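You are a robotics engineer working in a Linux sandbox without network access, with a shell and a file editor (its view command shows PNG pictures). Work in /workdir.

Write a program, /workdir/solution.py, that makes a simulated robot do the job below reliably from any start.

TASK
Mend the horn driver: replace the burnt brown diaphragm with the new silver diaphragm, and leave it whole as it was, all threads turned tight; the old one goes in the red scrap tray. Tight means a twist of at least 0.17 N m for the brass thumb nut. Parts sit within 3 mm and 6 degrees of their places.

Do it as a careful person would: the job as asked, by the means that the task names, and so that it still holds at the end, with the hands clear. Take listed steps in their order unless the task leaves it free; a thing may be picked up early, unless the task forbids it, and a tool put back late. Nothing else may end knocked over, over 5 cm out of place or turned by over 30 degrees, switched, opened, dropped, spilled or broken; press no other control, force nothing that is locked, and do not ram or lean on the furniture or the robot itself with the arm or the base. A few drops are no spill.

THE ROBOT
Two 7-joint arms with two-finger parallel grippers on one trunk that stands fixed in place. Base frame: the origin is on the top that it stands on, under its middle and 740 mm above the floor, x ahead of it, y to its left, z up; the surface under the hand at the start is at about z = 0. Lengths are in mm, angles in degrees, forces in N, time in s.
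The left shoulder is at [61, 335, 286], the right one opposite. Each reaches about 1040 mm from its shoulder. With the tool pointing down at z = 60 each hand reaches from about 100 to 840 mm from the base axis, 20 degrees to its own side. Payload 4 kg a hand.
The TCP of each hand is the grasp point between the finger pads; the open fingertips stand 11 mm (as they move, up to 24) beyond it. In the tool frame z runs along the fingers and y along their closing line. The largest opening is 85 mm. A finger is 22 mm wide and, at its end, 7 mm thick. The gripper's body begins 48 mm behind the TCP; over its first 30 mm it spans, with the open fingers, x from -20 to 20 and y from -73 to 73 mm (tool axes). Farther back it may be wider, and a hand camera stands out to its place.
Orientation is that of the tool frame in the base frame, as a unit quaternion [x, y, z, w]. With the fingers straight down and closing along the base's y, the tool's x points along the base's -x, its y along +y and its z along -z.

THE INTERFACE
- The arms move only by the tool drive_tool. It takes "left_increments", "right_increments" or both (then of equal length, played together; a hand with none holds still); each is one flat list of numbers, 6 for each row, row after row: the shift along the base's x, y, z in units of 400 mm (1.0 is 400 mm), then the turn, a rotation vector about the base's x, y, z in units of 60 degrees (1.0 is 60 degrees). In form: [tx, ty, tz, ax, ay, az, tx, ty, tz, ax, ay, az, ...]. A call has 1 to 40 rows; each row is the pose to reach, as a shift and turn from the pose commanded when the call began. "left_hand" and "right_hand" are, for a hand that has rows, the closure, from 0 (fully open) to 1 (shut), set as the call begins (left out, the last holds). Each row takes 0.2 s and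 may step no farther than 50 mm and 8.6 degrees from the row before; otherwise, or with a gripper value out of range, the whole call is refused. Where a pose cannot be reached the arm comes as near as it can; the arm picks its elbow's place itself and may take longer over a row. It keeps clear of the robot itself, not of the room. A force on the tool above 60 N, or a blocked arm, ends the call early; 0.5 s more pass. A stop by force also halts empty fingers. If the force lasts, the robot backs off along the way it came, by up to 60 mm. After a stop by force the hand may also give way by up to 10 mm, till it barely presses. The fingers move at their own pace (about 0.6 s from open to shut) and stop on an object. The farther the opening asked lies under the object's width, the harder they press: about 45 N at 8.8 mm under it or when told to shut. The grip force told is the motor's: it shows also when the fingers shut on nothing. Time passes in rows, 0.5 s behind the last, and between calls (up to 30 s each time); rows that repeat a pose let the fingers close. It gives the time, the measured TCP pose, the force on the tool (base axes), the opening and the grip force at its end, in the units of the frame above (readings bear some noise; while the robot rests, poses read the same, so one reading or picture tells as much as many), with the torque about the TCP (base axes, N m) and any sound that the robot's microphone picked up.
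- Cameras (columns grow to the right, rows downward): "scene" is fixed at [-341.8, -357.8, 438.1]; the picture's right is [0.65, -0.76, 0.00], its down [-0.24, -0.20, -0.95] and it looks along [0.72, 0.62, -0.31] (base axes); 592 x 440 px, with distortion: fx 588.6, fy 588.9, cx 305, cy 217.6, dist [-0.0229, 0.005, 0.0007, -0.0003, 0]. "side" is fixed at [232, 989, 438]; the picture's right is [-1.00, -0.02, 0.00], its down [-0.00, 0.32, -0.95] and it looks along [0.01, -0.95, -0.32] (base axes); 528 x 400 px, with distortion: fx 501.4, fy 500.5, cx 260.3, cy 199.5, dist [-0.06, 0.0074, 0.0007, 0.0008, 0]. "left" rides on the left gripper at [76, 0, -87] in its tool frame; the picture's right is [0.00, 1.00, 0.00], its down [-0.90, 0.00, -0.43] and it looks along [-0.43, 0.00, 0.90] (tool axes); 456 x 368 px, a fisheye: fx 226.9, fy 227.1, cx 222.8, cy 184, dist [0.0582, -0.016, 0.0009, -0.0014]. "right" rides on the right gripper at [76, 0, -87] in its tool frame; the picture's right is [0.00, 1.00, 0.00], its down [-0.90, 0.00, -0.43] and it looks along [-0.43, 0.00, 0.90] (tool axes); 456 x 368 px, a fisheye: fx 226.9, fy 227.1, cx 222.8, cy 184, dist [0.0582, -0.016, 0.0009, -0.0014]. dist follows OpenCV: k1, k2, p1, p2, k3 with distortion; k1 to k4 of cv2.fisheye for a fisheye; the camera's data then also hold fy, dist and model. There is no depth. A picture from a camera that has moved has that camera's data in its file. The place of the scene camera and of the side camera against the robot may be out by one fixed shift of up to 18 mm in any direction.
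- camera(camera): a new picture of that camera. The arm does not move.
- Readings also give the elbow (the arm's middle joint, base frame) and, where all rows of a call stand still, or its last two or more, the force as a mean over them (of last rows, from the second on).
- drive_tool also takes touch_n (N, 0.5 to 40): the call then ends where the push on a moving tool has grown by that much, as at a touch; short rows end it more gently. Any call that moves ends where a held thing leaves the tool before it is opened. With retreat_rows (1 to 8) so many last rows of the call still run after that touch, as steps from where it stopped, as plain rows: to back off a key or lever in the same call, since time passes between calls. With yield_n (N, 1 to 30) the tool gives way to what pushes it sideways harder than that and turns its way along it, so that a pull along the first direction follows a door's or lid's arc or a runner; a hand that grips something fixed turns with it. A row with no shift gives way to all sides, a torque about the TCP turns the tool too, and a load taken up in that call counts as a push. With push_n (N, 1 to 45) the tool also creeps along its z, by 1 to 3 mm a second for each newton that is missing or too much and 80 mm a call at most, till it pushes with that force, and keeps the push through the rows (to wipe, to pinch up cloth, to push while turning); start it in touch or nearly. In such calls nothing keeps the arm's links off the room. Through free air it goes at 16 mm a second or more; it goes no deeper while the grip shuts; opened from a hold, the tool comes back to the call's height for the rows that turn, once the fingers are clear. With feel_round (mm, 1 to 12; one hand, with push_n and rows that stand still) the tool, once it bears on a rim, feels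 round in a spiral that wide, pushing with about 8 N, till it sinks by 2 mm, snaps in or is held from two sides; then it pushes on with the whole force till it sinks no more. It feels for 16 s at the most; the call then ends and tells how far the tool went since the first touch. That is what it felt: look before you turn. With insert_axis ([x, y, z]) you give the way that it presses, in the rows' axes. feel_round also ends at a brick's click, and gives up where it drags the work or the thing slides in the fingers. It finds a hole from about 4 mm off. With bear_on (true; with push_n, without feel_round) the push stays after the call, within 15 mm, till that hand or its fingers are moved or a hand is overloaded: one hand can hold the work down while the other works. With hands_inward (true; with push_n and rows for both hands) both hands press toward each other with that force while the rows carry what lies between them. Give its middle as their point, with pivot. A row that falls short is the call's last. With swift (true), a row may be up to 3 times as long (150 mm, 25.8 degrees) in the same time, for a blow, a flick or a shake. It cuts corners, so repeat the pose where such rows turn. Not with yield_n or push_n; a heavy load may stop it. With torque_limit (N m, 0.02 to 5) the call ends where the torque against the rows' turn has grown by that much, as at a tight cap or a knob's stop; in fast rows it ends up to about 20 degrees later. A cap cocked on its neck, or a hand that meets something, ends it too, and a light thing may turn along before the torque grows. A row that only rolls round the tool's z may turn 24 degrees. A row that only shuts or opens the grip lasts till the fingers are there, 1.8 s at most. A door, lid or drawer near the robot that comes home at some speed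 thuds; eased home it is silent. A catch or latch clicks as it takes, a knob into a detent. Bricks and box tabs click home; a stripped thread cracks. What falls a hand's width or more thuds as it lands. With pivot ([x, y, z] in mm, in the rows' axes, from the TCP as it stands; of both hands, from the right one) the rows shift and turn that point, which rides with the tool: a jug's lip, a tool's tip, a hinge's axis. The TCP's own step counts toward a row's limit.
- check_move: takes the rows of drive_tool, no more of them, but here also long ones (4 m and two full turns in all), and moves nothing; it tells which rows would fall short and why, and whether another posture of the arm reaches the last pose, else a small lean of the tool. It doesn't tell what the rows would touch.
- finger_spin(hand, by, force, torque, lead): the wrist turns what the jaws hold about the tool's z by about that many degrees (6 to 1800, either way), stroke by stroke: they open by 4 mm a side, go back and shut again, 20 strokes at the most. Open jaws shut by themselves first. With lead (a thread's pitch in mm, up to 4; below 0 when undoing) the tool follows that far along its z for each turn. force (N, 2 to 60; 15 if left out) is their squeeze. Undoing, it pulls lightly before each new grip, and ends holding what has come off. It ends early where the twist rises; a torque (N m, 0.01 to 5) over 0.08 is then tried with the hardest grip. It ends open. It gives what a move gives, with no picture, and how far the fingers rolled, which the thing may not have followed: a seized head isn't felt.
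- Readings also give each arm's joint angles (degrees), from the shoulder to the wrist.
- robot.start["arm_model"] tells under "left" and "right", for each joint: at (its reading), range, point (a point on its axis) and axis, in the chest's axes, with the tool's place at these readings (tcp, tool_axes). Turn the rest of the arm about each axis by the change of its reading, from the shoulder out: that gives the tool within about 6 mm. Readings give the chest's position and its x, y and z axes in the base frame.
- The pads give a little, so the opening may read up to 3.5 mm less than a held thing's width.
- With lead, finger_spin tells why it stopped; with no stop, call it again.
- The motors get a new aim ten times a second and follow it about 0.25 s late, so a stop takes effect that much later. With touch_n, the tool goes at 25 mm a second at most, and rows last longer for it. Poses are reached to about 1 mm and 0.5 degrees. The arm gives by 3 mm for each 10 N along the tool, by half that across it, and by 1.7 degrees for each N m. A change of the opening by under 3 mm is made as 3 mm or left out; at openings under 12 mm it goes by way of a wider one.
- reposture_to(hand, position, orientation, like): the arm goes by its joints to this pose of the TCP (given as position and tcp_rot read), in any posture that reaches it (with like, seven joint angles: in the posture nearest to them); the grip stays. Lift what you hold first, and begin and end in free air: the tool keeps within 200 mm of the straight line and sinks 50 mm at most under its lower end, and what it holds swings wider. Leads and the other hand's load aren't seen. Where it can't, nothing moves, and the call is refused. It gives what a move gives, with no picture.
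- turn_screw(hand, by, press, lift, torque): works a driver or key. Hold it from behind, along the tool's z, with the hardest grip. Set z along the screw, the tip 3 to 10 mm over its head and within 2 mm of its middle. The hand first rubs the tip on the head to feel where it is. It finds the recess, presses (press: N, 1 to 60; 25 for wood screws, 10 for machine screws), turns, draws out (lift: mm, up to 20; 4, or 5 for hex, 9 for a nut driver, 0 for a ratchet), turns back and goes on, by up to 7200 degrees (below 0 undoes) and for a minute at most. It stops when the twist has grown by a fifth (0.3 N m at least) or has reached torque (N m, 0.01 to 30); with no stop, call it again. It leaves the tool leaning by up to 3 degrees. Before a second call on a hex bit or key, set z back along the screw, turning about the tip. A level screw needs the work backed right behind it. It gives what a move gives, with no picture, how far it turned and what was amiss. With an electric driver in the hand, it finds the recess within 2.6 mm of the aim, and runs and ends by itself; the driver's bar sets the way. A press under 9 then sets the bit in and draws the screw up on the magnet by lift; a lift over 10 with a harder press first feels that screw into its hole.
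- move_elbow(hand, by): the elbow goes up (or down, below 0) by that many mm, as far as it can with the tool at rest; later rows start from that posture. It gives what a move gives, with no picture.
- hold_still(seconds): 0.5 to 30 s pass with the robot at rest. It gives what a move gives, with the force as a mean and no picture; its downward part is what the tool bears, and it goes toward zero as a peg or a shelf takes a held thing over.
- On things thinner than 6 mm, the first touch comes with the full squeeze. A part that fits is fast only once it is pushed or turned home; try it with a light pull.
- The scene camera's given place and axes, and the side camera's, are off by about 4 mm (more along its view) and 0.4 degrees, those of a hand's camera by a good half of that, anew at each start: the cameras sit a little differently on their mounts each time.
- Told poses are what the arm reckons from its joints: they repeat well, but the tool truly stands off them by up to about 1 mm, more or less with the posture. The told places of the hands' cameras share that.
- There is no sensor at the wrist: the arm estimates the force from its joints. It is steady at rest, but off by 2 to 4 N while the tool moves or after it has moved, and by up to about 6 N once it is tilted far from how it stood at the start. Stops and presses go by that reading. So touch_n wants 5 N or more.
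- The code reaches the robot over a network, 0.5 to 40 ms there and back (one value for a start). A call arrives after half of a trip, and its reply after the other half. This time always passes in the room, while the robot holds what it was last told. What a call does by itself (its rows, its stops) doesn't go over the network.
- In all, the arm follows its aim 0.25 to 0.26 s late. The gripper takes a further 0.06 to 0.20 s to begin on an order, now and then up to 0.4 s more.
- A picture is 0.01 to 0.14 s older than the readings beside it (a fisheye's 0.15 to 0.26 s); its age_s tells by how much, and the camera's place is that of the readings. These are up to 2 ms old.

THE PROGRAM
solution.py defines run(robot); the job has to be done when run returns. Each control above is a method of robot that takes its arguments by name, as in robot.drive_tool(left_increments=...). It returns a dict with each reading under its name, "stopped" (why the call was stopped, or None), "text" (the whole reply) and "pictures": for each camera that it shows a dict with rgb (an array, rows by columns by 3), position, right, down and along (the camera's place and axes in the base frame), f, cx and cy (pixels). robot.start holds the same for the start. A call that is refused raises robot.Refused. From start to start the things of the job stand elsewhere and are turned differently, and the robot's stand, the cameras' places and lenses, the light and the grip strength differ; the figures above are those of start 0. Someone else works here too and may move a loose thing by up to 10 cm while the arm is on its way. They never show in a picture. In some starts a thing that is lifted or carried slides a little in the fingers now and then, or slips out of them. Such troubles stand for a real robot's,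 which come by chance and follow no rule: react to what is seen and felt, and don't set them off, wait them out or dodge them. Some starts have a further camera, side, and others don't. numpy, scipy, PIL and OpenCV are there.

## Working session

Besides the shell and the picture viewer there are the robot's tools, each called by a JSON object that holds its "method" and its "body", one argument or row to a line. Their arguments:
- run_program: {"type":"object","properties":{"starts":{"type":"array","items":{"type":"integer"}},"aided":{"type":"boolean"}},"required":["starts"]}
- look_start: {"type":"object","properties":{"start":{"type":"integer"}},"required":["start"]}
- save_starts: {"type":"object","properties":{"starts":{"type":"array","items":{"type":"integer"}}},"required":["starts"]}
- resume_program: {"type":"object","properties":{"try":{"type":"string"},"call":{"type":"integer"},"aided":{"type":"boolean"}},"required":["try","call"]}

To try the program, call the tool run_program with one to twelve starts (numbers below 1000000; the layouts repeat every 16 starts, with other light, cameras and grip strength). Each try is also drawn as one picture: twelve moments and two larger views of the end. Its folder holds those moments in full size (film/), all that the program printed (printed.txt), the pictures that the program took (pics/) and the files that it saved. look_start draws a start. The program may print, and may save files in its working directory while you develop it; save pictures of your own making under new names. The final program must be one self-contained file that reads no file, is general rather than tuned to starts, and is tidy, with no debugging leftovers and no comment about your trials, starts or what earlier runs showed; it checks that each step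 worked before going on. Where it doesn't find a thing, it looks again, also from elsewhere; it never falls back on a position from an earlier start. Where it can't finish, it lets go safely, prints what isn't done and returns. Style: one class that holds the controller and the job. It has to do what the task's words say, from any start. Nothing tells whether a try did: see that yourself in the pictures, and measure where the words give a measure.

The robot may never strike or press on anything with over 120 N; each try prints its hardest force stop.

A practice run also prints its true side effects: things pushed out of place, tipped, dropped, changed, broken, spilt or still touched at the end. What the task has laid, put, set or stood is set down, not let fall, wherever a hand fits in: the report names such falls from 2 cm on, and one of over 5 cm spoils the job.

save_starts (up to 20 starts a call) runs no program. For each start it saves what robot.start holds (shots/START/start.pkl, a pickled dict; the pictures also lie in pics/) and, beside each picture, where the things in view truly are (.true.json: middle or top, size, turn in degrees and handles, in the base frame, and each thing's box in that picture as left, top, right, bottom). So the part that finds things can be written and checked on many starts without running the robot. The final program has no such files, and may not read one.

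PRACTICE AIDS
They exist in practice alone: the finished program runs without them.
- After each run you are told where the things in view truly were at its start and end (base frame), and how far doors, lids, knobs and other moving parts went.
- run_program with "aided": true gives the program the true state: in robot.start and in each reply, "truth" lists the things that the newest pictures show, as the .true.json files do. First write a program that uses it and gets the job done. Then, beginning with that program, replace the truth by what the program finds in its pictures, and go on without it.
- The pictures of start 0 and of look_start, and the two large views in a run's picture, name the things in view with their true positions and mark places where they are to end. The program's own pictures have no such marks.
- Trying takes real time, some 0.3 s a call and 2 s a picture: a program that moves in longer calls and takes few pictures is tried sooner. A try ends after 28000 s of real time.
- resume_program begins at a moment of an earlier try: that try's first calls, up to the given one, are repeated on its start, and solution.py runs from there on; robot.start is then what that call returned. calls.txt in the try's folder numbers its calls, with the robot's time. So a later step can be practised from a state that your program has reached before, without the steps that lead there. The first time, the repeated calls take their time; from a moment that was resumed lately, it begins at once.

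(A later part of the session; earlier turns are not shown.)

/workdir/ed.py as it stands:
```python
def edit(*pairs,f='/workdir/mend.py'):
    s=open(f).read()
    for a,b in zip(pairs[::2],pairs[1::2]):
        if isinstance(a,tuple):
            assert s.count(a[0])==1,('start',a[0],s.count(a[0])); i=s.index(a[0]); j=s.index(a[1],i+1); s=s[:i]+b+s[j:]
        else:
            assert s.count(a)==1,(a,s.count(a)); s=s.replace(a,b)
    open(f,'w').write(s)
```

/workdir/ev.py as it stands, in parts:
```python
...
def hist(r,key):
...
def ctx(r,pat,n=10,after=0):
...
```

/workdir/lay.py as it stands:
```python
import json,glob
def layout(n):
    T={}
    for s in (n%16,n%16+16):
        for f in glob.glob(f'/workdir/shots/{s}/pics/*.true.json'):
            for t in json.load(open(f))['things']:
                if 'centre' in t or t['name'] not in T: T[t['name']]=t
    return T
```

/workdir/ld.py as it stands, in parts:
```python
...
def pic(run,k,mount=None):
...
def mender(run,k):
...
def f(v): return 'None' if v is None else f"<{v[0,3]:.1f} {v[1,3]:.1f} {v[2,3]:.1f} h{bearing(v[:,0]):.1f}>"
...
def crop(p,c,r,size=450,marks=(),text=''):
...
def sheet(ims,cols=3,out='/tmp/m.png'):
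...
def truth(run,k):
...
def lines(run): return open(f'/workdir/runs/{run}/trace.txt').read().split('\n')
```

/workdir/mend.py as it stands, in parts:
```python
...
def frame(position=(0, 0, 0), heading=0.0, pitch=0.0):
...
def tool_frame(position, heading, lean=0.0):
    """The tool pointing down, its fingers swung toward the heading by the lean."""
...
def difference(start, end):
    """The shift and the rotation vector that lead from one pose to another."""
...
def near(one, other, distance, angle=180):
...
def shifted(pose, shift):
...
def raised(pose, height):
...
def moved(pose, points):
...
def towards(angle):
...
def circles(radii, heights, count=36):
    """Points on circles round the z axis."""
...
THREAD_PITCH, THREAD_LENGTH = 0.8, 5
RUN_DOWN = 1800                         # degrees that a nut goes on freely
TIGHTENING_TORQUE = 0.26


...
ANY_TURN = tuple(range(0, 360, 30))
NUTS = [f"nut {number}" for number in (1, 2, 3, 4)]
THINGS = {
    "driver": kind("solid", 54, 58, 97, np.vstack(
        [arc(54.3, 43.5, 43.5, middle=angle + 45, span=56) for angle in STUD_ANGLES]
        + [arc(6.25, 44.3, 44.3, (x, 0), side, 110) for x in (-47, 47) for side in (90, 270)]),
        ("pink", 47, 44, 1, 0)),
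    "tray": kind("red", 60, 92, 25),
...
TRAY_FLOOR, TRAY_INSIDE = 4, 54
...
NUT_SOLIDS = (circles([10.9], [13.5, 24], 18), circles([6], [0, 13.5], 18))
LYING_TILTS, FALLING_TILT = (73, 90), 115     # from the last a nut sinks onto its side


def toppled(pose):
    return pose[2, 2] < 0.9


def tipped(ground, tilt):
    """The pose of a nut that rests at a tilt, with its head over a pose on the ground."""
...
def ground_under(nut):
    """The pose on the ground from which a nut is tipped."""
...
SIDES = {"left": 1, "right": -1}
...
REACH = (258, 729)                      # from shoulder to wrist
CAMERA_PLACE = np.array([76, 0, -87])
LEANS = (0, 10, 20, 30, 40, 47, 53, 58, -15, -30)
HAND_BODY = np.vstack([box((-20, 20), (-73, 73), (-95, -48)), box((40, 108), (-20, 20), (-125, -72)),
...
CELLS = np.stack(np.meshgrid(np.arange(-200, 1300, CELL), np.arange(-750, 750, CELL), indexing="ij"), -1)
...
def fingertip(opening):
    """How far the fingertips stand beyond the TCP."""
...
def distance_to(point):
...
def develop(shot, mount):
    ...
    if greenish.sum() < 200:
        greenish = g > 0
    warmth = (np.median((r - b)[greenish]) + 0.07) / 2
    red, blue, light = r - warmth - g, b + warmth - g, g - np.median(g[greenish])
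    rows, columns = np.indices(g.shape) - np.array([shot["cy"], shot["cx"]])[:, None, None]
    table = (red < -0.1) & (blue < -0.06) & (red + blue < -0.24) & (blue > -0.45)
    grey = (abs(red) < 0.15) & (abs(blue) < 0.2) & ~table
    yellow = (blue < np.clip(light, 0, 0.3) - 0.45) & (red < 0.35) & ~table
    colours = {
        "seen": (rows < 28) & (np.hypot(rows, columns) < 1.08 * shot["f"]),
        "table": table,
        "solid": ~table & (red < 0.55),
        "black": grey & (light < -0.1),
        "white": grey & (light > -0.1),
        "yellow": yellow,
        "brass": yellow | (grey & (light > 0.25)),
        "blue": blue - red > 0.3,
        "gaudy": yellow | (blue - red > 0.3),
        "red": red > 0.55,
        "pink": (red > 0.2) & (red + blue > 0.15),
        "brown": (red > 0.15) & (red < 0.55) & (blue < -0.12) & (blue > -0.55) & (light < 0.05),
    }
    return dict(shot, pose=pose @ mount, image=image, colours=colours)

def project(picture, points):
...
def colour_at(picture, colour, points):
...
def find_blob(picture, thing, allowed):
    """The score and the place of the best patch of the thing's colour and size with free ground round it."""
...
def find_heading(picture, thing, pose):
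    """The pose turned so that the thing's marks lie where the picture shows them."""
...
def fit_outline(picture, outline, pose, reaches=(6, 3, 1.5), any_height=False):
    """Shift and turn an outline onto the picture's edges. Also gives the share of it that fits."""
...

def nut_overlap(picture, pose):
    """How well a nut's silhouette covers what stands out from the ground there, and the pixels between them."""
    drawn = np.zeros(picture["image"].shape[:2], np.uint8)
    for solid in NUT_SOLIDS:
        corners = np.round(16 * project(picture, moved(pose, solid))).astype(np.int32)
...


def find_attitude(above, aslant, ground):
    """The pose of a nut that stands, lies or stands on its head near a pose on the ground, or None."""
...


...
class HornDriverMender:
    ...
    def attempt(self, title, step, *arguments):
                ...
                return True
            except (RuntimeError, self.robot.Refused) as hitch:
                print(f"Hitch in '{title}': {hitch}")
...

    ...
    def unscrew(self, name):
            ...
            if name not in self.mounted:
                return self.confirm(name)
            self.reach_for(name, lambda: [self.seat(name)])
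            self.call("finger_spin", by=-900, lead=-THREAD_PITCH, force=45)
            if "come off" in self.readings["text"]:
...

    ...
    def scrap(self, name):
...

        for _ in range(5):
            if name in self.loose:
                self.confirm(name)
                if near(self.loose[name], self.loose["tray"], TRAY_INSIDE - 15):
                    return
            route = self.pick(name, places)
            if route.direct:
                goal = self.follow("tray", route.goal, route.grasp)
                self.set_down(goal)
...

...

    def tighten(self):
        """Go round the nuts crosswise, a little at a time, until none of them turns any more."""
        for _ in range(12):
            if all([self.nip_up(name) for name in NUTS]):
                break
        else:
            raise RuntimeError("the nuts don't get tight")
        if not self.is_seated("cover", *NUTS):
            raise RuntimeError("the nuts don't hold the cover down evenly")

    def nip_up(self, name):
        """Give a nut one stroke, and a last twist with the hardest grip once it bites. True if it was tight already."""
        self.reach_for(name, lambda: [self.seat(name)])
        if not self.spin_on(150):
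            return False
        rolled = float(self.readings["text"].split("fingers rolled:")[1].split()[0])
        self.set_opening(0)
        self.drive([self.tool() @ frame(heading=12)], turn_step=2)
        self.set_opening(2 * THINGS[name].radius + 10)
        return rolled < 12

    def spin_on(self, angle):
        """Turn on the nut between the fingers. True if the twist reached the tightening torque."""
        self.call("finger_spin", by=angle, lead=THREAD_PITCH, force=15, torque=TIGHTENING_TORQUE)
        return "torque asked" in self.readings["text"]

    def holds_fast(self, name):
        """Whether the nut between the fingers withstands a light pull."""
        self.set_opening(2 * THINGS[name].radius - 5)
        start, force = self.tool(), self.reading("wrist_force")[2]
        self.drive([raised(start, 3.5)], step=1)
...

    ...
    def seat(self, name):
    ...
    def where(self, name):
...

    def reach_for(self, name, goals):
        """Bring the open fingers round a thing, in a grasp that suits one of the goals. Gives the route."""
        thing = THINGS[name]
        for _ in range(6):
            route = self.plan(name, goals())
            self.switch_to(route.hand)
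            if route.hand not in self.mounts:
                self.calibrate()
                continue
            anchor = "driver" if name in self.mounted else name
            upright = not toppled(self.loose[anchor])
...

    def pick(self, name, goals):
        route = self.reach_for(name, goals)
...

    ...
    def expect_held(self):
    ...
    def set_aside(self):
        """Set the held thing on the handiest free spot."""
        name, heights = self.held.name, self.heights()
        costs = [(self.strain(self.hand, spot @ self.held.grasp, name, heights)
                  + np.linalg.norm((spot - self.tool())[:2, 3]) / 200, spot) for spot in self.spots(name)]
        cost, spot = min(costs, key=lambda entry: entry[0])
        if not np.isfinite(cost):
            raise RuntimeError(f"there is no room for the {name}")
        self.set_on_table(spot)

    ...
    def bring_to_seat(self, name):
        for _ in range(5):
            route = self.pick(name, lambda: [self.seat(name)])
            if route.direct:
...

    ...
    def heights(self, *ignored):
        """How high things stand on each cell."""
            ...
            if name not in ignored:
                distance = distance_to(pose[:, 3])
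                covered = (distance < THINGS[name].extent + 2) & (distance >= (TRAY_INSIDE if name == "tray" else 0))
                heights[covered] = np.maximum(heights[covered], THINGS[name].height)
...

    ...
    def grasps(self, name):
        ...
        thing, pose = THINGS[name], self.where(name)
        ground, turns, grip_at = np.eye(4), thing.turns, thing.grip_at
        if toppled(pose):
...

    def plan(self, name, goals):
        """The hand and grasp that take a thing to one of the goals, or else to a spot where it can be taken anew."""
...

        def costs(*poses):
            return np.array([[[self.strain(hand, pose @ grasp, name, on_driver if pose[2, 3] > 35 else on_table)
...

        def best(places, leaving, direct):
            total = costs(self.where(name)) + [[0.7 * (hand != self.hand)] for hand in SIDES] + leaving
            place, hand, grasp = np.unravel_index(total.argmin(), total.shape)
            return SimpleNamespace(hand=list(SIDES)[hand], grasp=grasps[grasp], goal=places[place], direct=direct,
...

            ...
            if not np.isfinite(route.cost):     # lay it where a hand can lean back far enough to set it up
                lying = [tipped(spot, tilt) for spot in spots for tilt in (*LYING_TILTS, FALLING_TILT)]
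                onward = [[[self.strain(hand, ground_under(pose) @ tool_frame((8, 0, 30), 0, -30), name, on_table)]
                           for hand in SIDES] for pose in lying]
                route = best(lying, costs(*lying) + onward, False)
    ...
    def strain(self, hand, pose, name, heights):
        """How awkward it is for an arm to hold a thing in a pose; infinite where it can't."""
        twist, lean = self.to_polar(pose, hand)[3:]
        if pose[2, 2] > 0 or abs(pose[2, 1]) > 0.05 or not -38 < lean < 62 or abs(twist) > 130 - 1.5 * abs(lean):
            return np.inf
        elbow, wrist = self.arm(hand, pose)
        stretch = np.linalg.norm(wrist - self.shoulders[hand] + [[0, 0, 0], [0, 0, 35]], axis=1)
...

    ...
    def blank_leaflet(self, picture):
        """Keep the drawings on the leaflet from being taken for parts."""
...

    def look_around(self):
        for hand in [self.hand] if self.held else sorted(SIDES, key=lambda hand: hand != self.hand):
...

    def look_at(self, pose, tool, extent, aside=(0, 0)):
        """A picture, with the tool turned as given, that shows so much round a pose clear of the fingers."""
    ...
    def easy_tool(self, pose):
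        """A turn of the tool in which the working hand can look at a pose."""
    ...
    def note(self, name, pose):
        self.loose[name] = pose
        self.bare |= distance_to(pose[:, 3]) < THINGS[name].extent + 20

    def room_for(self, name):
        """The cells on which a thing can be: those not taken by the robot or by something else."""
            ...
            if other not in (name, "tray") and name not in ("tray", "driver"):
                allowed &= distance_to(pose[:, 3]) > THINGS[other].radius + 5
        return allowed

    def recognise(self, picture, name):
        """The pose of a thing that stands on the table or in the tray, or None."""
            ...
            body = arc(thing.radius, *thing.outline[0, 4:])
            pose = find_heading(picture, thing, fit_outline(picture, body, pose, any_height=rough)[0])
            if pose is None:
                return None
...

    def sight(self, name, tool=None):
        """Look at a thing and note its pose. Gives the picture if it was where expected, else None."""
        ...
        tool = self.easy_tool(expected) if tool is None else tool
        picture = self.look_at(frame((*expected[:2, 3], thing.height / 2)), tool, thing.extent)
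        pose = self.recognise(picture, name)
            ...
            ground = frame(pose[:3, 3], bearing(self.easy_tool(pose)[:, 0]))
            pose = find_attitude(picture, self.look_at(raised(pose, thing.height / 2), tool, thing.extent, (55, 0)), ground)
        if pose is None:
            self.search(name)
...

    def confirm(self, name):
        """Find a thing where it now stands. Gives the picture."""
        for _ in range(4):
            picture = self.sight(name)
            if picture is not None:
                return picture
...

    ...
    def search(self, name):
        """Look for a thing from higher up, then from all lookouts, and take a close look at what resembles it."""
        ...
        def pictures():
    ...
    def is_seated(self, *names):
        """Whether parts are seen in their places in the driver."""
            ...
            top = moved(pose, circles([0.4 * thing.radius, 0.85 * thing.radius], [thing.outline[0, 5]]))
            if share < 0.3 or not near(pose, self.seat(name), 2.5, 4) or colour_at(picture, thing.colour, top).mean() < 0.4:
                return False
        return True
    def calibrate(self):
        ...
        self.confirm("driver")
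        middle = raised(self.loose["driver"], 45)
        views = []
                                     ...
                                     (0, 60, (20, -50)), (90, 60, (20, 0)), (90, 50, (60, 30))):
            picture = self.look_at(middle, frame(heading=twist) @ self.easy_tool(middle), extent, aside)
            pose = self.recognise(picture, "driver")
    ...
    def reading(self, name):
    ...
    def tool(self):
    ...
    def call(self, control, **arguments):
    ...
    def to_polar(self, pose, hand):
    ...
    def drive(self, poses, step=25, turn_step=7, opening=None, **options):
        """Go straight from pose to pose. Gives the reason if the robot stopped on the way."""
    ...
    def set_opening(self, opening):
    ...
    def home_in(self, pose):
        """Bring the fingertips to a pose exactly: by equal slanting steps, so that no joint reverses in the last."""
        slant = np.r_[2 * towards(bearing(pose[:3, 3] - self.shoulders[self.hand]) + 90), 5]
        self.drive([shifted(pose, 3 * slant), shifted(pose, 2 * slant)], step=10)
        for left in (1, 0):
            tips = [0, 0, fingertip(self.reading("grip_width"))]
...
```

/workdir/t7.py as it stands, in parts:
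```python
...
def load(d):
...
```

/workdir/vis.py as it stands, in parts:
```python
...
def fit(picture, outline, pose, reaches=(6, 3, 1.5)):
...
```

```bash
cd /workdir; cat t9.py; cat > t10.py <<'E'
from ld import *
cases=[('012_start4',150,(376,63)),('012_start4',151,(376,63)),('012_start15',141,(572,-195)),('012_start15',142,(572,-195)),('012_start30',154,(547,46)),('011_start4',38,None)]
ims=[]
for r,k,xy in cases:
    p=pic(r,k); T=[t for t in truth(r,k) if 'nut' in t['name'] and 'centre' in t and t['tilt']>30]
    print(r,k,[(t['centre'],t['tilt']) for t in T], p['pose'][:3,3])
    c=project(p,np.array([*(xy or T[0]['centre'][:2]),10.]))
    ims.append(crop(p,c,45,300,text=f'{r} {k}'))
    C=p['colours']; m=np.zeros(p['image'].shape,np.uint8); m[C['solid']]=(90,90,90); m[C['brass']]=(255,255,255); m[C['yellow']]=(255,200,0); m[C['brown']]=(150,60,0)
    ims.append(crop(dict(p,rgb=m),c,45,300))
sheet(ims,4)
E
timeout 100 python3 t10.py
```

```text
from ld import *
import lay,time
O=THINGS['driver'].outline
def cal(m,pics,T):
    V=[(p,P) for p in pics for P in [m.recognise(p,'driver')] if P is not None]
    M,sh=fit_mount(*zip(*V))
    E=[fit_outline(dict(p,pose=p['pose']@M),O,frame(T['centre'][:2],T['yaw'])) for p,P in V]
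    print(len(V),np.concatenate(difference(np.eye(4),M)),round(sh,2),np.mean([e[0][:2,3] for e in E],0)-T['centre'][:2],np.std([e[0][:2,3] for e in E],0))
r='011_start4'; m=mender(r,41); t=time.time()
for a,b in((41,40),(38,37),(41,37)):
    P=m.recognise(pic(r,a),'nut 2'); A=find_attitude(pic(r,a),pic(r,b),P)
    print(moved(A,[0,0,12.5]),np.degrees(np.arccos(A[2,2])),bearing(A[:,2]),nut_overlap(pic(r,a),A),nut_overlap(pic(r,b),A),nut_overlap(pic(r,a),P)[0],time.time()-t)
m.loose['nut 2']=A
import t8
for P in (A,tipped(frame((520,-150),40),180),tipped(frame((520,-150),40),90),tipped(frame((520,-150),150),73)):
    m.loose['nut 2']=P
    for _ in range(4):
        if not toppled(m.loose['nut 2']): break
        t=time.time();R=m.plan('nut 2',[m.seat('nut 2')]); print(t8.desc(m,'nut 2',R),m.to_polar(R.goal@R.grasp,R.hand)[4].round(),f(R.goal),np.degrees(np.arccos(R.goal[2,2])),round(time.time()-t),end=' || '); m.loose['nut 2']=R.goal
    print()
012_start4 150 [([376.0, 63.0, 11.0], 92)] [297.91  27.77 224.17]
012_start4 151 [([376.0, 63.0, 11.0], 92)] [404.66  20.57 171.57]
012_start15 141 [([572.0, -195.0, 11.0], 92)] [ 680.48 -143.85  378.7 ]
012_start15 142 [([572.0, -195.0, 11.0], 92)] [631.7   81.05 212.01]
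012_start30 154 [([547.0, 46.0, 13.0], 180)] [537.18 -55.56 160.5 ]
011_start4 38 [([158.0, 273.0, 10.0], 73)] [156.2  271.38 162.91]
```

View /tmp/m.png

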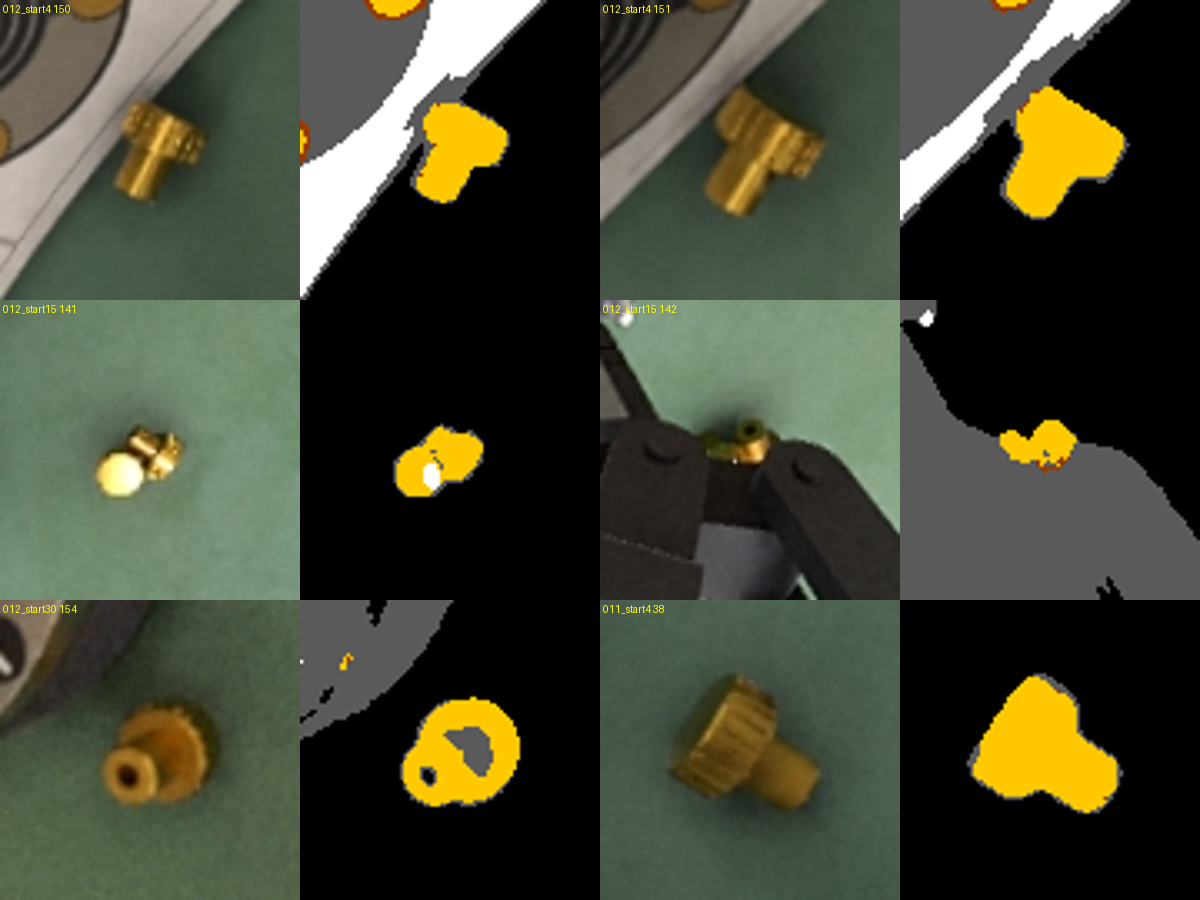

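```bash
cd /workdir; cat > t11.py <<'E'
from ev import *
ctx('012_start21','fell short',6,22)
import glob,json
for s in range(16):
    T={}
    for fn in glob.glob(f'shots/{s}/pics/*.true.json'):
        t=json.load(open(fn)); t=t if isinstance(t,list) else t['things']
        for x in t:
            c=x.get('centre') or x.get('top')
            if c is not None and 'nut' not in x['name']: T[x['name'][:14]]=(int(c[0]),int(c[1]))
    print(s,{k:v for k,v in T.items() if any(w in k for w in('silver','new','tray','red','driver','leaf'))})
print(list(T))
m=mender('012_start15',141); print({k:f(v) for k,v in m.loose.items()})
m=mender('012_start4',150); print(f(m.leaflet),[t for t in truth('012_start4',150) if 'leaf' in t['name'] or 'sheet' in t['name']])
E
timeout 100 python3 t11.py
```

```text
 #617 1713s drive <64.4 138.5 294.8 h89.6 t0.4> F[2.4 -0.1 1.] Tz0.03 w68.1 g0.1 J[85 23 -7 80 3 77 -2] 
 #618 1718s drive <-160.2 278.9 138.4 h110.0 t0.3> F[1.4 0.5 -2.8] Tz-0.01 w68.1 g0.0 J[102 57 -22 49 19 77 -9] 
 #619 1719s drive <-173.0 284.1 138.9 h110.7 t0.2> F[1.9 -0.3 -2.4] Tz0.05 w68.1 g0.0 J[102 59 -26 46 23 79 -10] 
 #620 1720s move_ <-172.9 284.1 139.1 h110.7 t0.2> F[1.8 -0.2 -2.3] Tz0.05 w68.1 g0.0 J[102 59 -26 46 23 79 -10] {'by': 200}
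 #622 PIC 111
 #623 1725s drive <-46.0 269.3 294.2 h99.8 t0.3> F[1.9 0.5 -2.3] Tz-0.04 w68.1 g0.1 J[91 46 -26 42 18 94 -8] 
 ! search the right hand fell short of its pose
! install the right hand fell short of its pose
> install (pad)
 > is_seated (pad)
 > sight (driver)
 #624 1726s drive <-44.9 269.5 293.7 h99.8 t0.2> F[2. -0.2 -2.2] Tz-0.01 w68.1 g0.1 J[91 46 -26 42 18 94 -8] 
 ! sight the right hand fell short of its pose
 ! is_seated the right hand fell short of its pose
! install the right hand fell short of its pose
> install (pad)
 > is_seated (pad)
 > sight (driver)
 #625 1727s drive <-44.9 269.5 293.8 h99.8 t0.2> F[2.2 -0.3 -2.1] Tz-0.01 w68.1 g0.0 J[91 46 -26 42 18 94 -8] 
 ! sight the right hand fell short of its pose
 ! is_seated the right hand fell short of its pose
! install the right hand fell short of its pose
> install (pad)
 > is_seated (pad)
 > sight (driver)
 #626 1728s drive <-44.9 269.5 293.7 h99.8 t0.2> F[2.1 -0.1 -2.2] Tz-0.02 w68.1 g0.0 J[91 46 -26 42 18 94 -8] 
 ! sight the right hand fell short of its pose
 ! is_seated the right hand fell short of its pose
! install the right hand fell short of its pose
0 {'horn driver ma': (191, 131), 'new silver dia': (354, 288), 'red scrap tray': (379, -9), 'leaflet': (598, 157)}
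1 {'horn driver ma': (585, -108), 'new silver dia': (456, 37), 'red scrap tray': (979, 3), 'leaflet': (690, 221)}
2 {'horn driver ma': (495, -58), 'new silver dia': (419, 139), 'red scrap tray': (725, -15), 'leaflet': (578, 288)}
3 {'horn driver ma': (317, 122), 'new silver dia': (344, 364), 'red scrap tray': (302, -108), 'leaflet': (588, 348)}
4 {'horn driver ma': (250, 131), 'new silver dia': (231, 337), 'red scrap tray': (347, -150), 'leaflet': (505, 196)}
5 {'horn driver ma': (277, 129), 'new silver dia': (247, 363), 'red scrap tray': (217, -89), 'leaflet': (520, 351)}
6 {'horn driver ma': (243, 109), 'new silver dia': (412, 304), 'red scrap tray': (39, -148), 'leaflet': (529, -33)}
7 {'horn driver ma': (304, 117), 'new silver dia': (206, 315), 'red scrap tray': (277, -125), 'leaflet': (572, 273)}
8 {'horn driver ma': (564, -61), 'new silver dia': (265, -120), 'red scrap tray': (853, -70), 'leaflet': (405, 223)}
9 {'horn driver ma': (600, -16), 'new silver dia': (759, -20), 'red scrap tray': (978, 24), 'leaflet': (640, 308)}
10 {'horn driver ma': (537, -113), 'new silver dia': (615, 75), 'red scrap tray': (893, 67), 'leaflet': (598, 373)}
11 {'horn driver ma': (582, 12), 'new silver dia': (356, -81), 'red scrap tray': (864, -58), 'leaflet': (565, 285)}
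12 {'horn driver ma': (535, -233), 'new silver dia': (595, -52), 'red scrap tray': (910, -149), 'leaflet': (680, 217)}
13 {'horn driver ma': (521, 125), 'new silver dia': (604, -107), 'red scrap tray': (711, 154), 'leaflet': (472, 362)}
14 {'horn driver ma': (627, 50), 'new silver dia': (580, -186), 'red scrap tray': (943, -61), 'leaflet': (584, 250)}
15 {'horn driver ma': (643, -22), 'new silver dia': (454, 31), 'red scrap tray': (827, 9), 'leaflet': (556, 333)}
['horn driver ma', 'new silver dia', 'blue clamp rin', 'black back cov', 'burnt brown di', 'red scrap tray', 'leaflet']
{'driver': '<643.4 -22.0 0.0 h57.2>', 'tray': '<832.6 7.5 0.0 h0.0>', 'nut 2': '<644.8 -154.2 0.0 h29.7>', 'nut 3': '<536.4 -98.3 0.0 h29.9>', 'nut 4': '<560.2 -182.7 0.0 h30.4>', 'old diaphragm': '<830.4 8.0 4.0 h-31.1>'}
<505.0 202.5 0.0 h-98.0> [{'name': 'leaflet', 'centre': [505.0, 196.0, 133.0], 'size': [420.0, 193.0, 265.0], 'yaw': -98.0, 'tilt': 0, 'foot_top_z': [0.0, 265.0]}]
```

```bash
cd /workdir; cp mend.py mend_012.py; cat > e1.py <<'E'
from ed import edit
edit(
'''RUN_DOWN = 1800                         # degrees that a nut goes on freely
TIGHTENING_TORQUE = 0.26
''','''RUN_DOWN = 1900                         # degrees that a nut goes on freely
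TIGHTENING_TORQUE, LEAST_TORQUE = 0.26, 0.19
''',
'''LYING_TILTS, FALLING_TILT = (73, 90), 115     # from the last a nut sinks onto its side
''','''LYING_TILTS = (73, 90)
LAYING_TILTS = (*LYING_TILTS, 115, 180)     # from the last but one a nut sinks onto its side
''',
'''CAMERA_PLACE = np.array([76, 0, -87])
''','''TWIST_GIVE = 1.7                        # degrees for each N m
CAMERA_PLACE = np.array([76, 0, -87])
''',
'''    colours = {
        "seen"''','''    solid = ~table & (red < 0.55)
    labels, _ = ndimage.label(ndimage.binary_opening(solid & ~yellow, iterations=2))
    bulky = ndimage.binary_dilation((labels > 0) & (np.bincount(labels.ravel()) > 1200)[labels], iterations=2)
    colours = {
        "seen"''',
'''"solid": ~table & (red < 0.55),''','''"solid": solid,''',
'''"brass": yellow | (grey & (light > 0.25)),''','''"brass": ndimage.binary_fill_holes(yellow | (solid & (light > 0.25) & ~bulky)),''',
('def nut_overlap(','def find_attitude('),'''def nut_silhouette(picture, pose):
    drawn = np.zeros(picture["image"].shape[:2], np.uint8)
    for solid in NUT_SOLIDS:
        corners = np.round(16 * project(picture, moved(pose, solid))).astype(np.int32)
        cv2.fillConvexPoly(drawn, cv2.convexHull(corners), 1, shift=4)
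    return drawn


def nut_overlap(picture, pose):
    """How well a nut's silhouette covers the brass that is seen there, and the pixels between them."""
    drawn, seen = nut_silhouette(picture, pose), picture["colours"]["seen"]
    found = cv2.dilate(drawn, np.ones((25, 25), np.uint8)) & picture["colours"]["brass"] & seen
    drawn &= seen
    if not found.any() or not drawn.any():
        return 0, np.zeros(2)
    offset = cv2.findNonZero(found).mean(0) - cv2.findNonZero(drawn).mean(0)
    return (drawn & found).sum() / (drawn | found).sum(), offset.ravel()


''',
'''except (RuntimeError, self.robot.Refused) as hitch''','''except (RuntimeError, ValueError, self.robot.Refused) as hitch''',
'''                self.confirm(name)
                if near(self.loose[name], self.loose["tray"]''','''                self.sight(name)
                if near(self.loose[name], self.loose["tray"]''',
'''            self.reach_for(name, lambda: [self.seat(name)])
            self.call("finger_spin", by=-900''','''            self.reach_for(name)
            self.call("finger_spin", by=-900''',
'''        self.reach_for(name, lambda: [self.seat(name)])
        if jammed''','''        self.reach_for(name)
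        if jammed''',
('    def tighten(self):','    def spin_on('),'''    def tighten(self):
        """Turn the nuts on crosswise, a little at a time, until all bite. Then go round twice with the hardest grip."""
        slack = set(NUTS)
        for name in 10 * NUTS:
            if name in slack:
                self.reach_for(name)
                if self.spin_on(150):
                    slack.remove(name)
        if slack:
            raise RuntimeError("the nuts don't bite")
        for name in 2 * NUTS:
            self.reach_for(name)
            if not any(self.hard_twist(name) >= LEAST_TORQUE for _ in range(5)):
                raise RuntimeError(f"{name} doesn't get tight")
        if not self.is_seated("cover", *NUTS):
            raise RuntimeError("the nuts don't hold the cover down evenly")

    def hard_twist(self, name):
        """Twist the nut between the fingers on. Gives the torque, from how far the hand springs on as it lets go."""
        start = self.tool()
        self.set_opening(0)
        self.drive([self.tool() @ frame(heading=16)], turn_step=2)
        twisted = self.tool()
        self.set_opening(2 * THINGS[name].radius + 10)
        spring = difference(twisted, self.tool())[1] @ twisted[:3, 2]
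        self.drive([start])
        return spring / TWIST_GIVE

''',
('        start, force = self.tool(), self.reading("wrist_force")[2]','    # -----'),'''        start = self.tool()
        self.drive([raised(start, 3.5)], step=1)
        rise = (self.tool() - start)[2, 3]
        self.drive([start], step=1)
        self.set_opening(2 * THINGS[name].radius + 10)
        return rise < 1.8

''',
'''    def reach_for(self, name, goals):
        """Bring the open fingers round a thing, in a grasp that suits one of the goals. Gives the route."""''',
'''    def reach_for(self, name, goals=None):
        """Bring the open fingers round a thing, in a grasp that suits its seat or one of the goals. Gives the route."""''',
'''route = self.plan(name, goals())''','''route = self.plan(name, goals() if goals else [self.seat(name)])''',
'''                    continue
            self.home_in(raised(target, thing.height''','''                    continue
                self.home_in(raised(target, thing.height''',
'''def pick(self, name, goals):''','''def pick(self, name, goals=None):''',
'''self.pick(name, lambda: [self.seat(name)])''','''self.pick(name)''',
'''        name, heights = self.held.name, self.heights()
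        costs = [(self.strain(self.hand, spot @ self.held.grasp, name, heights)
                  + np.linalg.norm((spot - self.tool())[:2, 3]) / 200, spot) for spot in self.spots(name)]
''','''        name, heights = self.held.name, self.heights()
        spots = self.spots(name)
        if name in NUTS:
            spots += [tipped(spot, tilt) for spot in spots for tilt in LAYING_TILTS]
        costs = [(self.strain(self.hand, spot @ self.held.grasp, name, heights) + 100 * toppled(spot)
                  + np.linalg.norm((spot - self.tool())[:2, 3]) / 200, spot) for spot in spots]
''',
'''                distance = distance_to(pose[:, 3])
                covered = (distance < THINGS[name].extent + 2) & (distance''','''                distance = distance_to(middle(name, pose)) - 4 * toppled(pose)
                covered = (distance < THINGS[name].extent + 2) & (distance''',
'''(distance >= (TRAY_INSIDE if name == "tray" else 0))''','''((distance >= TRAY_INSIDE) | (name != "tray"))''',
'''def toppled(pose):''','''def middle(name, pose):
    return moved(pose, [0, 0, THINGS[name].height / 2])


def toppled(pose):''',
('        ground, turns, grip_at = np.eye(4)','    def plan('),'''        tips = [frame((0, 0, thing.grip_at), turn + aside)
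                for turn in thing.turns for aside in sorted({0, -thing.play, thing.play}, key=abs)]
        if toppled(pose):       # across the head, or from end to end
            ground = np.linalg.inv(pose) @ ground_under(pose)
            ahead = middle(name, np.linalg.inv(ground))[0]
            tips = [ground @ frame((ahead * abs(towards(turn)[1]), 0, 2.5), turn) for turn in ANY_TURN]
        back = frame((0, 0, -fingertip(2 * thing.radius)))
        return [tip @ tool_frame((8 * sine, 0, 11 * abs(sine)), 0, lean) @ back
                for lean, sine in zip(LEANS, np.sin(np.radians(LEANS))) for tip in tips]

''',
('        def costs(*poses):','            place, hand, grasp'),'''        def costs(*poses, heights=on_table):
            return np.array([[[self.strain(hand, pose @ grasp, name, on_driver if pose[2, 3] > 35 else heights)
                               if fits or pose[2, 3] <= 35 else np.inf for grasp, fits in zip(grasps, square)]
                              for hand in SIDES] for pose in poses])

        for size in range(1, 14, 2):        # round a thing that is hemmed in, give up as much of the margins as it takes
            taking = costs(self.where(name), heights=ndimage.minimum_filter(on_table, size))
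            if taking.min() < 10:
                break

        def best(places, leaving, direct):
            total = taking + [[0.7 * (hand != self.hand)] for hand in SIDES] + leaving
''',
'''for tilt in (*LYING_TILTS, FALLING_TILT)]
                onward = [[[self.strain(hand, ground_under(pose) @ tool_frame((8, 0, 30), 0, -30), name, on_table)]
                           for hand in SIDES] for pose in lying]''','''for tilt in LAYING_TILTS]
                onward = [[[self.strain(hand, ground_under(pose) @ tool_frame((8, 0, 30), 0, -30), name, on_table)
                            + 100 * (pose[2, 2] < -0.9)] for hand in SIDES] for pose in lying]''',
'''        twist, lean = self.to_polar(pose, hand)[3:]
        if pose[2, 2] > 0 or abs(pose[2, 1]) > 0.05 or not -38 < lean < 62 or abs(twist) > 130 - 1.5 * abs(lean):
            return np.inf
''','''        if pose[2, 2] > 0 or abs(pose[2, 1]) > 0.05:
            return np.inf
        twist, lean = self.to_polar(pose, hand)[3:]
        if not -38 < lean < 62 or abs(twist) > 130 - 1.5 * abs(lean):
            return np.inf
''',
'''    def look_around(self):''','''    def blank_nuts(self, picture, sought):
        """Keep the other nuts from being taken for the one that is sought."""
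        for name in set(NUTS) & {*self.loose, *self.mounted} - {sought}:
            covered = cv2.dilate(nut_silhouette(picture, self.where(name)), np.ones((5, 5), np.uint8))
            picture["colours"]["seen"] &= (covered == 0) | picture["colours"]["table"]

    def look_around(self):''',
'''self.bare |= distance_to(pose[:, 3]) < THINGS[name].extent + 20''','''self.bare |= distance_to(middle(name, pose)) < THINGS[name].extent + 20''',
'''allowed &= distance_to(pose[:, 3]) > THINGS[other].radius + 5''','''allowed &= distance_to(middle(other, pose)) > THINGS[other].radius + 5''',
'''        thing = THINGS[name]
        score, place = find_blob(picture, thing, self.room_for(name))
        pose = frame(place) if score > 0.4 else None
''','''        thing = THINGS[name]
        if name in NUTS:
            self.blank_nuts(picture, name)
        score, place = find_blob(picture, thing, self.room_for(name))
        pose = frame(place) if score > 0.35 else None
''',
'''            pose = find_heading(picture, thing, fit_outline(picture, body, pose, any_height=rough)[0])
''','''            fits = [fit_outline(picture, body, shifted(pose, start), any_height=rough) for start in circles([0, 5], [0], 4)[3:]]
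            pose = find_heading(picture, thing, max(fits, key=lambda fit: fit[1])[0])
''',
'''picture = self.look_at(frame((*expected[:2, 3], thing.height / 2)), tool, thing.extent)''','''picture = self.look_at(frame(middle(name, expected)), tool, thing.extent)''',
'''            pose = find_attitude(picture, self.look_at(raised(pose, thing.height / 2), tool, thing.extent, (55, 0)), ground)
''','''            aslant = self.look_at(frame(middle(name, pose)), tool, thing.extent, (55, 0))
            self.blank_nuts(aslant, name)
            pose = find_attitude(picture, aslant, ground)
''',
'''            if name in self.loose:
                yield self.look_at(self.loose[name], self.easy_tool(self.loose[name]), 115, (40, 0))
            yield from self.look_around()

        for picture in pictures():
            score, place = find_blob(picture, thing, self.room_for(name))
''','''            for known in (name, "driver"):
                if known in self.loose:
                    yield self.look_at(self.loose[known], self.easy_tool(self.loose[known]), 115, (40, 0))
            yield from self.look_around()

        for picture in pictures():
            in_front = CELLS[..., 0] > np.where(SIDES[self.hand] * CELLS[..., 1] < -150, 200, -40)
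            score, place = find_blob(picture, thing, self.room_for(name) & in_front)
''',
'''            if share < 0.3 or not near(pose, self.seat(name), 2.5, 4) or colour_at(picture, thing.colour, top).mean() < 0.4:
''','''            in_place = near(pose, self.seat(name), 2.5, 4 if thing.mark else 180)
            if share < 0.3 or not in_place or colour_at(picture, thing.colour, top).mean() < 0.4:
''',
'''        middle = raised(self.loose["driver"], 45)''','''        flange = raised(self.loose["driver"], 45)''',
'''self.look_at(middle, frame(heading=twist) @ self.easy_tool(middle), extent, aside)''','''self.look_at(flange, frame(heading=twist) @ self.easy_tool(flange), extent, aside)''',
'''        self.drive([shifted(pose, 3 * slant), shifted(pose, 2 * slant)], step=10)
''','''        if self.drive([shifted(pose, 3 * slant), shifted(pose, 2 * slant)], step=5, touch_n=15):
            self.expect_held()
            self.rise(20)
            raise RuntimeError("the hand met something on its way down")
''',
)
E
python3 e1.py; grep -n "holds_fast" -A7 runs/012_start26/trace.txt | grep "drive\|holds" | head -12 | cut -c1-150
```

```text
1320: > holds_fast (nut 1)
1321-  #698 1894s drive <577.3 -91.9 109.5 h13.3 t0.4> F[1.8 0.7 0.5] Tz0.02 w22.5 g23.3 J[ 17  47 -16  75  13  60 -21] {'right_hand': 0.8}
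1322-  #699 1896s drive <577.3 -92.0 109.5 h13.3 t0.3> F[ 4.2  2.  -7.9] Tz0.01 w22.5 g22.6 J[ 16  47 -16  75  13  60 -21] 
1323-  #700 1897s drive <577.3 -92.0 109.5 h13.3 t0.3> F[ 4.3  2.1 -8. ] Tz0.02 w22.5 g22.9 J[ 16  47 -16  75  13  60 -21] 
1324-  #701 1899s drive <577.2 -91.9 109.4 h13.3 t0.3> F[1.7 0.9 0.4] Tz0.0 w32.1 g0.2 J[ 17  47 -15  75  13  60 -21] {'right_hand': 0.623529411764705
1325: < holds_fast True
1425: > holds_fast (nut 2)
1426-  #755 2096s drive <498.1 -135.1 110.0 h13.6 t0.3> F[1.4 1.5 1.1] Tz0.03 w21.9 g23.2 J[ 19  36  -7  96   6  48 -15] {'right_hand': 0.8}
1427-  #756 2097s drive <498.1 -135.1 110.0 h13.6 t0.3> F[ 3.5  2.2 -9.4] Tz0.03 w21.9 g23.5 J[ 19  36  -7  96   6  48 -15] 
1428-  #757 2098s drive <498.1 -135.1 110.0 h13.6 t0.3> F[  3.    2.  -10.9] Tz0.03 w21.9 g22.8 J[ 19  36  -7  96   6  48 -15] 
1429-  #758 2100s drive <498.1 -135.1 109.9 h13.6 t0.3> F[2.1 1.2 0.7] Tz-0.06 w32.1 g0.0 J[ 19  36  -7  96   6  48 -16] {'right_hand': 0.623529411764
1430: < holds_fast True
```

```bash
cd /workdir; cat > t12.py <<'E'
from ld import *
import re,sys,time
def sights(r):
    L=lines(r); out=[]
    for i,l in enumerate(L):
        m=re.search(r'> sight \((nut \d)',l)
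        if m:
            P=[]
            for x in L[i+1:i+25]:
                if '> search' in x or '< sight' in x or '> sight' in x or '! sight' in x: break
                q=re.search(r'PIC (\d+)',x)
                if q: P.append(int(q[1]))
            if P: out.append((m[1],P[:2]))
    return out
for s in sys.argv[1:]:
    r='012_start'+s if '_' not in s else s; S=sights(r)[:14]; o=[]
    for name,P in S:
        m=mender(r,P[0]); a=pic(r,P[0]); m.blank_leaflet(a); pose=m.recognise(a,name)
        sc=find_blob(a,THINGS[name],m.room_for(name))[0]
        if pose is None or len(P)<2: o.append(f'[{P} blob {sc:.2f} {f(pose)}]'); continue
        b=pic(r,P[1]); m.blank_leaflet(b); m.blank_nuts(b,name); A=find_attitude(a,b,frame(pose[:3,3]))
        if A is None: o.append(f'[{P} NOATT]'); continue
        c=middle(name,A); T=min((t for t in truth(r,P[0]) if 'nut' in t['name'] and 'centre' in t),key=lambda t:np.linalg.norm(t['centre']-c))
        o.append(f"[{P[0]} b{sc:.2f} o{nut_overlap(a,A)[0]:.2f}+{nut_overlap(b,A)[0]:.2f} t{np.degrees(np.arccos(A[2,2])):.0f}/{T['tilt']} e{np.linalg.norm((T['centre']-c)[:2]):.1f}]")
    print(s,' '.join(o),flush=True)
E
(timeout 500 python3 t12.py 4 15 30 1 2 16 > /tmp/a.txt &  timeout 500 python3 t12.py 21 22 23 25 26 28 > /tmp/b.txt; wait); cat /tmp/a.txt /tmp/b.txt
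```

```text
4 [28 b1.00 o0.91+0.94 t0/0 e0.7] [38 b1.00 o0.92+0.95 t0/0 e0.5] [48 b1.00 o0.91+0.95 t0/0 e0.7] [58 b1.00 o0.88+0.90 t0/0 e1.1] [145 b1.00 o0.89+0.96 t0/0 e1.1] [150 b0.58 o0.76+0.75 t90/92 e3.7] [154 b0.82 o0.92+0.83 t90/92 e1.9] [158 b0.83 o0.92+0.88 t90/92 e1.6] [162 b0.83 o0.90+0.87 t90/92 e1.2] [167 b0.83 o0.91+0.88 t90/92 e1.5] [171 b0.85 o0.91+0.86 t90/92 e1.7] [175 b0.82 o0.92+0.86 t90/92 e1.3] [179 b0.85 o0.91+0.85 t90/92 e1.8] [184 b0.82 o0.89+0.89 t90/92 e1.4]
15 [28 b1.00 o0.95+0.93 t0/0 e0.2] [46 b1.00 o0.93+0.95 t0/0 e2.6] [56 b1.00 o0.93+0.95 t0/0 e2.4] [66 b1.00 o0.92+0.96 t0/0 e2.3] [131 b1.00 o0.96+0.93 t0/0 e0.3] [[139, 140] NOATT] [145 b0.90 o0.90+0.81 t73/92 e1.5] [151 b0.90 o0.88+0.87 t73/92 e1.4] [157 b0.90 o0.88+0.82 t90/92 e1.4] [163 b0.91 o0.89+0.82 t73/92 e1.3] [167 b0.91 o0.91+0.82 t73/92 e1.3] [173 b0.88 o0.90+0.86 t73/92 e1.4] [179 b0.93 o0.90+0.84 t73/92 e1.6] [185 b0.93 o0.89+0.91 t73/92 e1.4]
30 [28 b1.00 o0.94+0.93 t0/0 e2.1] [38 b1.00 o0.95+0.93 t0/0 e1.9] [48 b1.00 o0.95+0.92 t0/0 e1.6] [58 b1.00 o0.96+0.93 t0/0 e1.7] [146 b1.00 o0.94+0.94 t0/0 e1.9] [154 b0.93 o0.95+0.95 t180/180 e1.1]
1 [28 b1.00 o0.93+0.94 t0/0 e1.9] [38 b1.00 o0.92+0.97 t0/0 e2.0] [48 b1.00 o0.92+0.96 t0/0 e2.5] [58 b1.00 o0.91+0.97 t0/0 e2.1] [195 b1.00 o0.94+0.95 t0/0 e2.0] [203 b1.00 o0.95+0.92 t180/180 e1.8] [205 b1.00 o0.92+0.96 t180/180 e1.6] [209 b0.97 o0.92+0.90 t73/73 e1.6] [211 b0.94 o0.91+0.90 t73/73 e1.6] [215 b1.00 o0.92+0.92 t0/0 e2.6] [218 b1.00 o0.92+0.97 t0/0 e2.5] [232 b1.00 o0.92+0.96 t0/0 e2.8] [234 b1.00 o0.90+0.93 t0/0 e2.6] [246 b1.00 o0.92+0.97 t0/0 e1.7]
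2 [28 b1.00 o0.90+0.93 t0/0 e0.3] [38 b1.00 o0.91+0.95 t0/0 e1.0] [48 b1.00 o0.91+0.95 t0/0 e0.5] [58 b1.00 o0.93+0.94 t0/0 e0.7] [152 b1.00 o0.92+0.95 t0/0 e0.5] [160 b1.00 o0.91+0.94 t0/0 e1.4] [174 b1.00 o0.91+0.94 t0/0 e0.5] [176 b1.00 o0.90+0.95 t0/0 e0.3] [184 b1.00 o0.91+0.94 t0/0 e0.6] [192 b1.00 o0.92+0.95 t0/0 e0.6]
16 [28 b1.00 o0.94+0.94 t0/0 e0.6] [38 b1.00 o0.91+0.95 t0/0 e0.4] [48 b1.00 o0.95+0.94 t0/0 e0.1] [58 b1.00 o0.93+0.93 t0/0 e0.5] [101 b1.00 o0.93+0.95 t0/0 e0.5] [109 b1.00 o0.94+0.93 t0/0 e0.5] [114 b1.00 o0.93+0.93 t0/0 e0.6] [122 b1.00 o0.94+0.94 t0/0 e1.1] [130 b1.00 o0.93+0.94 t0/0 e0.7]
21 [28 b1.00 o0.93+0.93 t0/0 e0.5] [46 b1.00 o0.92+0.94 t0/0 e0.3] [56 b1.00 o0.92+0.93 t0/0 e1.2] [66 b1.00 o0.93+0.95 t0/0 e1.0]
22 [28 b1.00 o0.88+0.94 t0/0 e0.8] [38 b1.00 o0.90+0.95 t0/0 e0.3] [48 b1.00 o0.90+0.96 t0/0 e1.0] [58 b1.00 o0.88+0.95 t0/0 e0.2] [110 b1.00 o0.88+0.95 t0/0 e0.7] [118 b1.00 o0.88+0.95 t0/0 e0.1] [126 b1.00 o0.84+0.89 t0/0 e0.9] [134 b1.00 o0.88+0.96 t0/0 e0.3]
23 [28 b1.00 o0.92+0.96 t0/0 e0.1] [46 b1.00 o0.94+0.96 t0/0 e0.1] [56 b1.00 o0.93+0.95 t0/0 e0.3] [66 b1.00 o0.93+0.95 t0/0 e0.9]
25 [28 b1.00 o0.91+0.93 t0/0 e1.3] [38 b1.00 o0.91+0.95 t0/0 e1.5] [48 b1.00 o0.92+0.94 t0/0 e1.6] [58 b1.00 o0.92+0.94 t0/0 e0.7] [220 b1.00 o0.92+0.94 t0/0 e0.9] [228 b1.00 o0.92+0.96 t0/0 e1.0] [236 b1.00 o0.91+0.95 t0/0 e1.2] [244 b1.00 o0.91+0.94 t0/0 e0.4]
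26 [36 b1.00 o0.91+0.96 t0/0 e1.0] [46 b1.00 o0.95+0.94 t0/0 e0.9] [56 b1.00 o0.93+0.95 t0/0 e1.4] [66 b1.00 o0.93+0.94 t0/0 e0.9] [110 b1.00 o0.92+0.95 t0/0 e1.0] [118 b1.00 o0.93+0.95 t0/0 e1.1] [126 b1.00 o0.93+0.90 t0/0 e1.1] [134 b1.00 o0.93+0.95 t0/0 e1.2] [137 b1.00 o0.93+0.96 t0/0 e1.1] [140 b1.00 o0.93+0.96 t0/0 e1.1] [143 b1.00 o0.93+0.96 t0/0 e0.9] [146 b1.00 o0.93+0.96 t0/0 e1.0]
28 [28 b1.00 o0.92+0.94 t0/0 e0.9] [38 b1.00 o0.93+0.95 t0/0 e1.2] [48 b1.00 o0.94+0.95 t0/0 e0.4] [58 b1.00 o0.93+0.95 t0/0 e1.5]
```

```bash
cd /workdir; cat > t13.py <<'E'
from ev import *
hist('012_start1','nut'); hist('012_start2','nut')
ctx('012_start26','PIC 136',1,3); ctx('012_start26','PIC 139',0,2); ctx('012_start26','PIC 142',0,2);ctx('012_start26','PIC 148',0,2)
ctx('012_start2','PIC 174',3,8)
ctx('012_start1','PIC 203',3,8)
E
timeout 100 python3 t13.py
```

```text
28 [((451, -108, 13), 0)]; 38 [((583, -241, 13), 0)]; 48 [((489, -203, 13), 0)]; 58 [((693, -186, 13), 0)]; 106 [((631, -251, 13), 180)]; 207 [((631, -250, 13), 180)]; 209 [((456, -60, 10), 73)]; 213 [((455, -59, 10), 73)]; 215 [((532, 62, 13), 0)]; 232 [((584, -242, 13), 0)]; 259 [((489, -202, 13), 1)]; 267 [((693, -186, 13), 1)]; 
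28 [((534, 70, 13), 0)]; 38 [((362, -81, 13), 0)]; 48 [((385, 20, 13), 0)]; 58 [((418, -168, 13), 0)]; 155 [((534, 69, 13), 1)]; 163 [((362, -80, 13), 1)]; 174 [((362, -63, 13), 0)]; 179 [((362, -63, 13), 1)]; 187 [((384, 20, 13), 1)]; 
 #830 2388s drive <535.7 -247.9 64.7 h29.9> F[2.3 0.5 1.6] Tz-0.1 w32.4 g0.0 J[0 42 -16 97 15 43 7] {'right_hand': 0.6}
 #832 PIC 136
 = fit <536.0 -248.2 0.0 h-0.2> -> (<533.2 -249.6 0.0 h-66.0>, 0.15)
 < plan {hand=right grasp=<0.0 0.0 38.8 h30.0> goal=<559.3 -154.0 71.0 h-16.5> direct=True}
 > sight (nut 4, <536.0 -248.2 38.8 h29.8>)
 #842 PIC 139
 = fit <536.0 -248.1 0.0 h-0.2> -> (<532.1 -250.2 0.0 h-34.5>, 0.39)
 < plan {hand=right grasp=<0.0 0.0 38.8 h30.0> goal=<559.3 -154.0 71.0 h-16.5> direct=True}
 #852 PIC 142
 = fit <535.9 -248.1 0.0 h-0.2> -> (<532.8 -249.9 0.0 h-1.3>, 0.20)
 < plan {hand=right grasp=<0.0 0.0 38.8 h30.0> goal=<559.3 -154.0 71.0 h-16.5> direct=True}
 #872 PIC 148
 = fit <536.3 -247.9 0.0 h-0.2> -> (<536.8 -247.7 0.0 h-67.5>, 0.20)
 > home_in (<536.3 -247.9 54.8 h29.8>)
 #940 2546s drive <362.8 -63.6 61.1 h-60.0 t0.2> F[0.1 0.3 -2.] Tz-0.17 w32.3 g0.0 J[44 43 -14 94 14 44 -4] 
 > sight (nut 2)
 #941 2548s drive <316.2 -5.1 75.6 h-52.9> F[1.6 -0.7 -0.1] Tz0.01 w32.3 g0.1 J[44 34 -13 109 12 38 -11] 
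 #943 PIC 174
 = fit <361.4 -62.8 0.0 h0.0> -> (<361.7 -62.7 0.0 h-9.4>, 0.93)
 < recognise <361.7 -62.7 0.0 h-9.4>
 #944 2551s drive <348.7 -46.0 75.1 h-52.4 t0.1> F[0.3 0.5 -0.5] Tz0.05 w32.3 g0.1 J[44 39 -13 98 12 44 -10] 
 #946 PIC 175
 < sight pic
 < unscrew pic
 > bring_to_seat (nut 2)
 > reach_for (nut 2, fn)
 #1045 2728s move_ <555.9 -117.2 132.1 h-104.5 t0.3> F[-0.7 1.2 -1.7] Tz-0.1 w33.1 g0.0 J[33 41 18 82 -13 59 -118] {'by': 200}
 #1046 2731s drive <535.8 -163.7 131.6 h-65.0 t0.4> F[1.9 0.8 -1.2] Tz0.19 w33.1 g0.0 J[24 36 8 90 -5 55 -80] 
 #1047 2734s drive <515.5 -202.3 85.9 h-30.3 t0.1> F[0.3 -0.6 -0.1] Tz-0.12 w33.1 g0.1 J[13 37 -3 98 2 44 -48] 
 #1049 PIC 203
 = fit <627.7 -249.7 0.0 h0.0> -> (<626.2 -248.9 0.0 h63.4>, 0.29)
 < recognise <626.2 -248.9 0.0 h63.4>
 #1050 2737s drive <607.8 -238.1 75.6 h-30.4 t0.3> F[-0.1 1.8 -1.] Tz0.1 w33.1 g0.2 J[8 47 -3 80 2 53 -41] 
 #1052 PIC 204
 < plan {hand=right grasp=<-4.1 -0.0 -4.4 h-180.0 t15.0> goal=<456.4 -57.4 20.0 h-120.0 t65.0> direct=False}
 > sight (nut 2, None)
 #1053 2743s drive <554.2 -260.8 76.0 h8.3 t0.4> F[0.5 0.6 -2.7] Tz-0.09 w33.1 g0.1 J[0 42 -13 94 12 46 -9] 
 #1055 PIC 205
```

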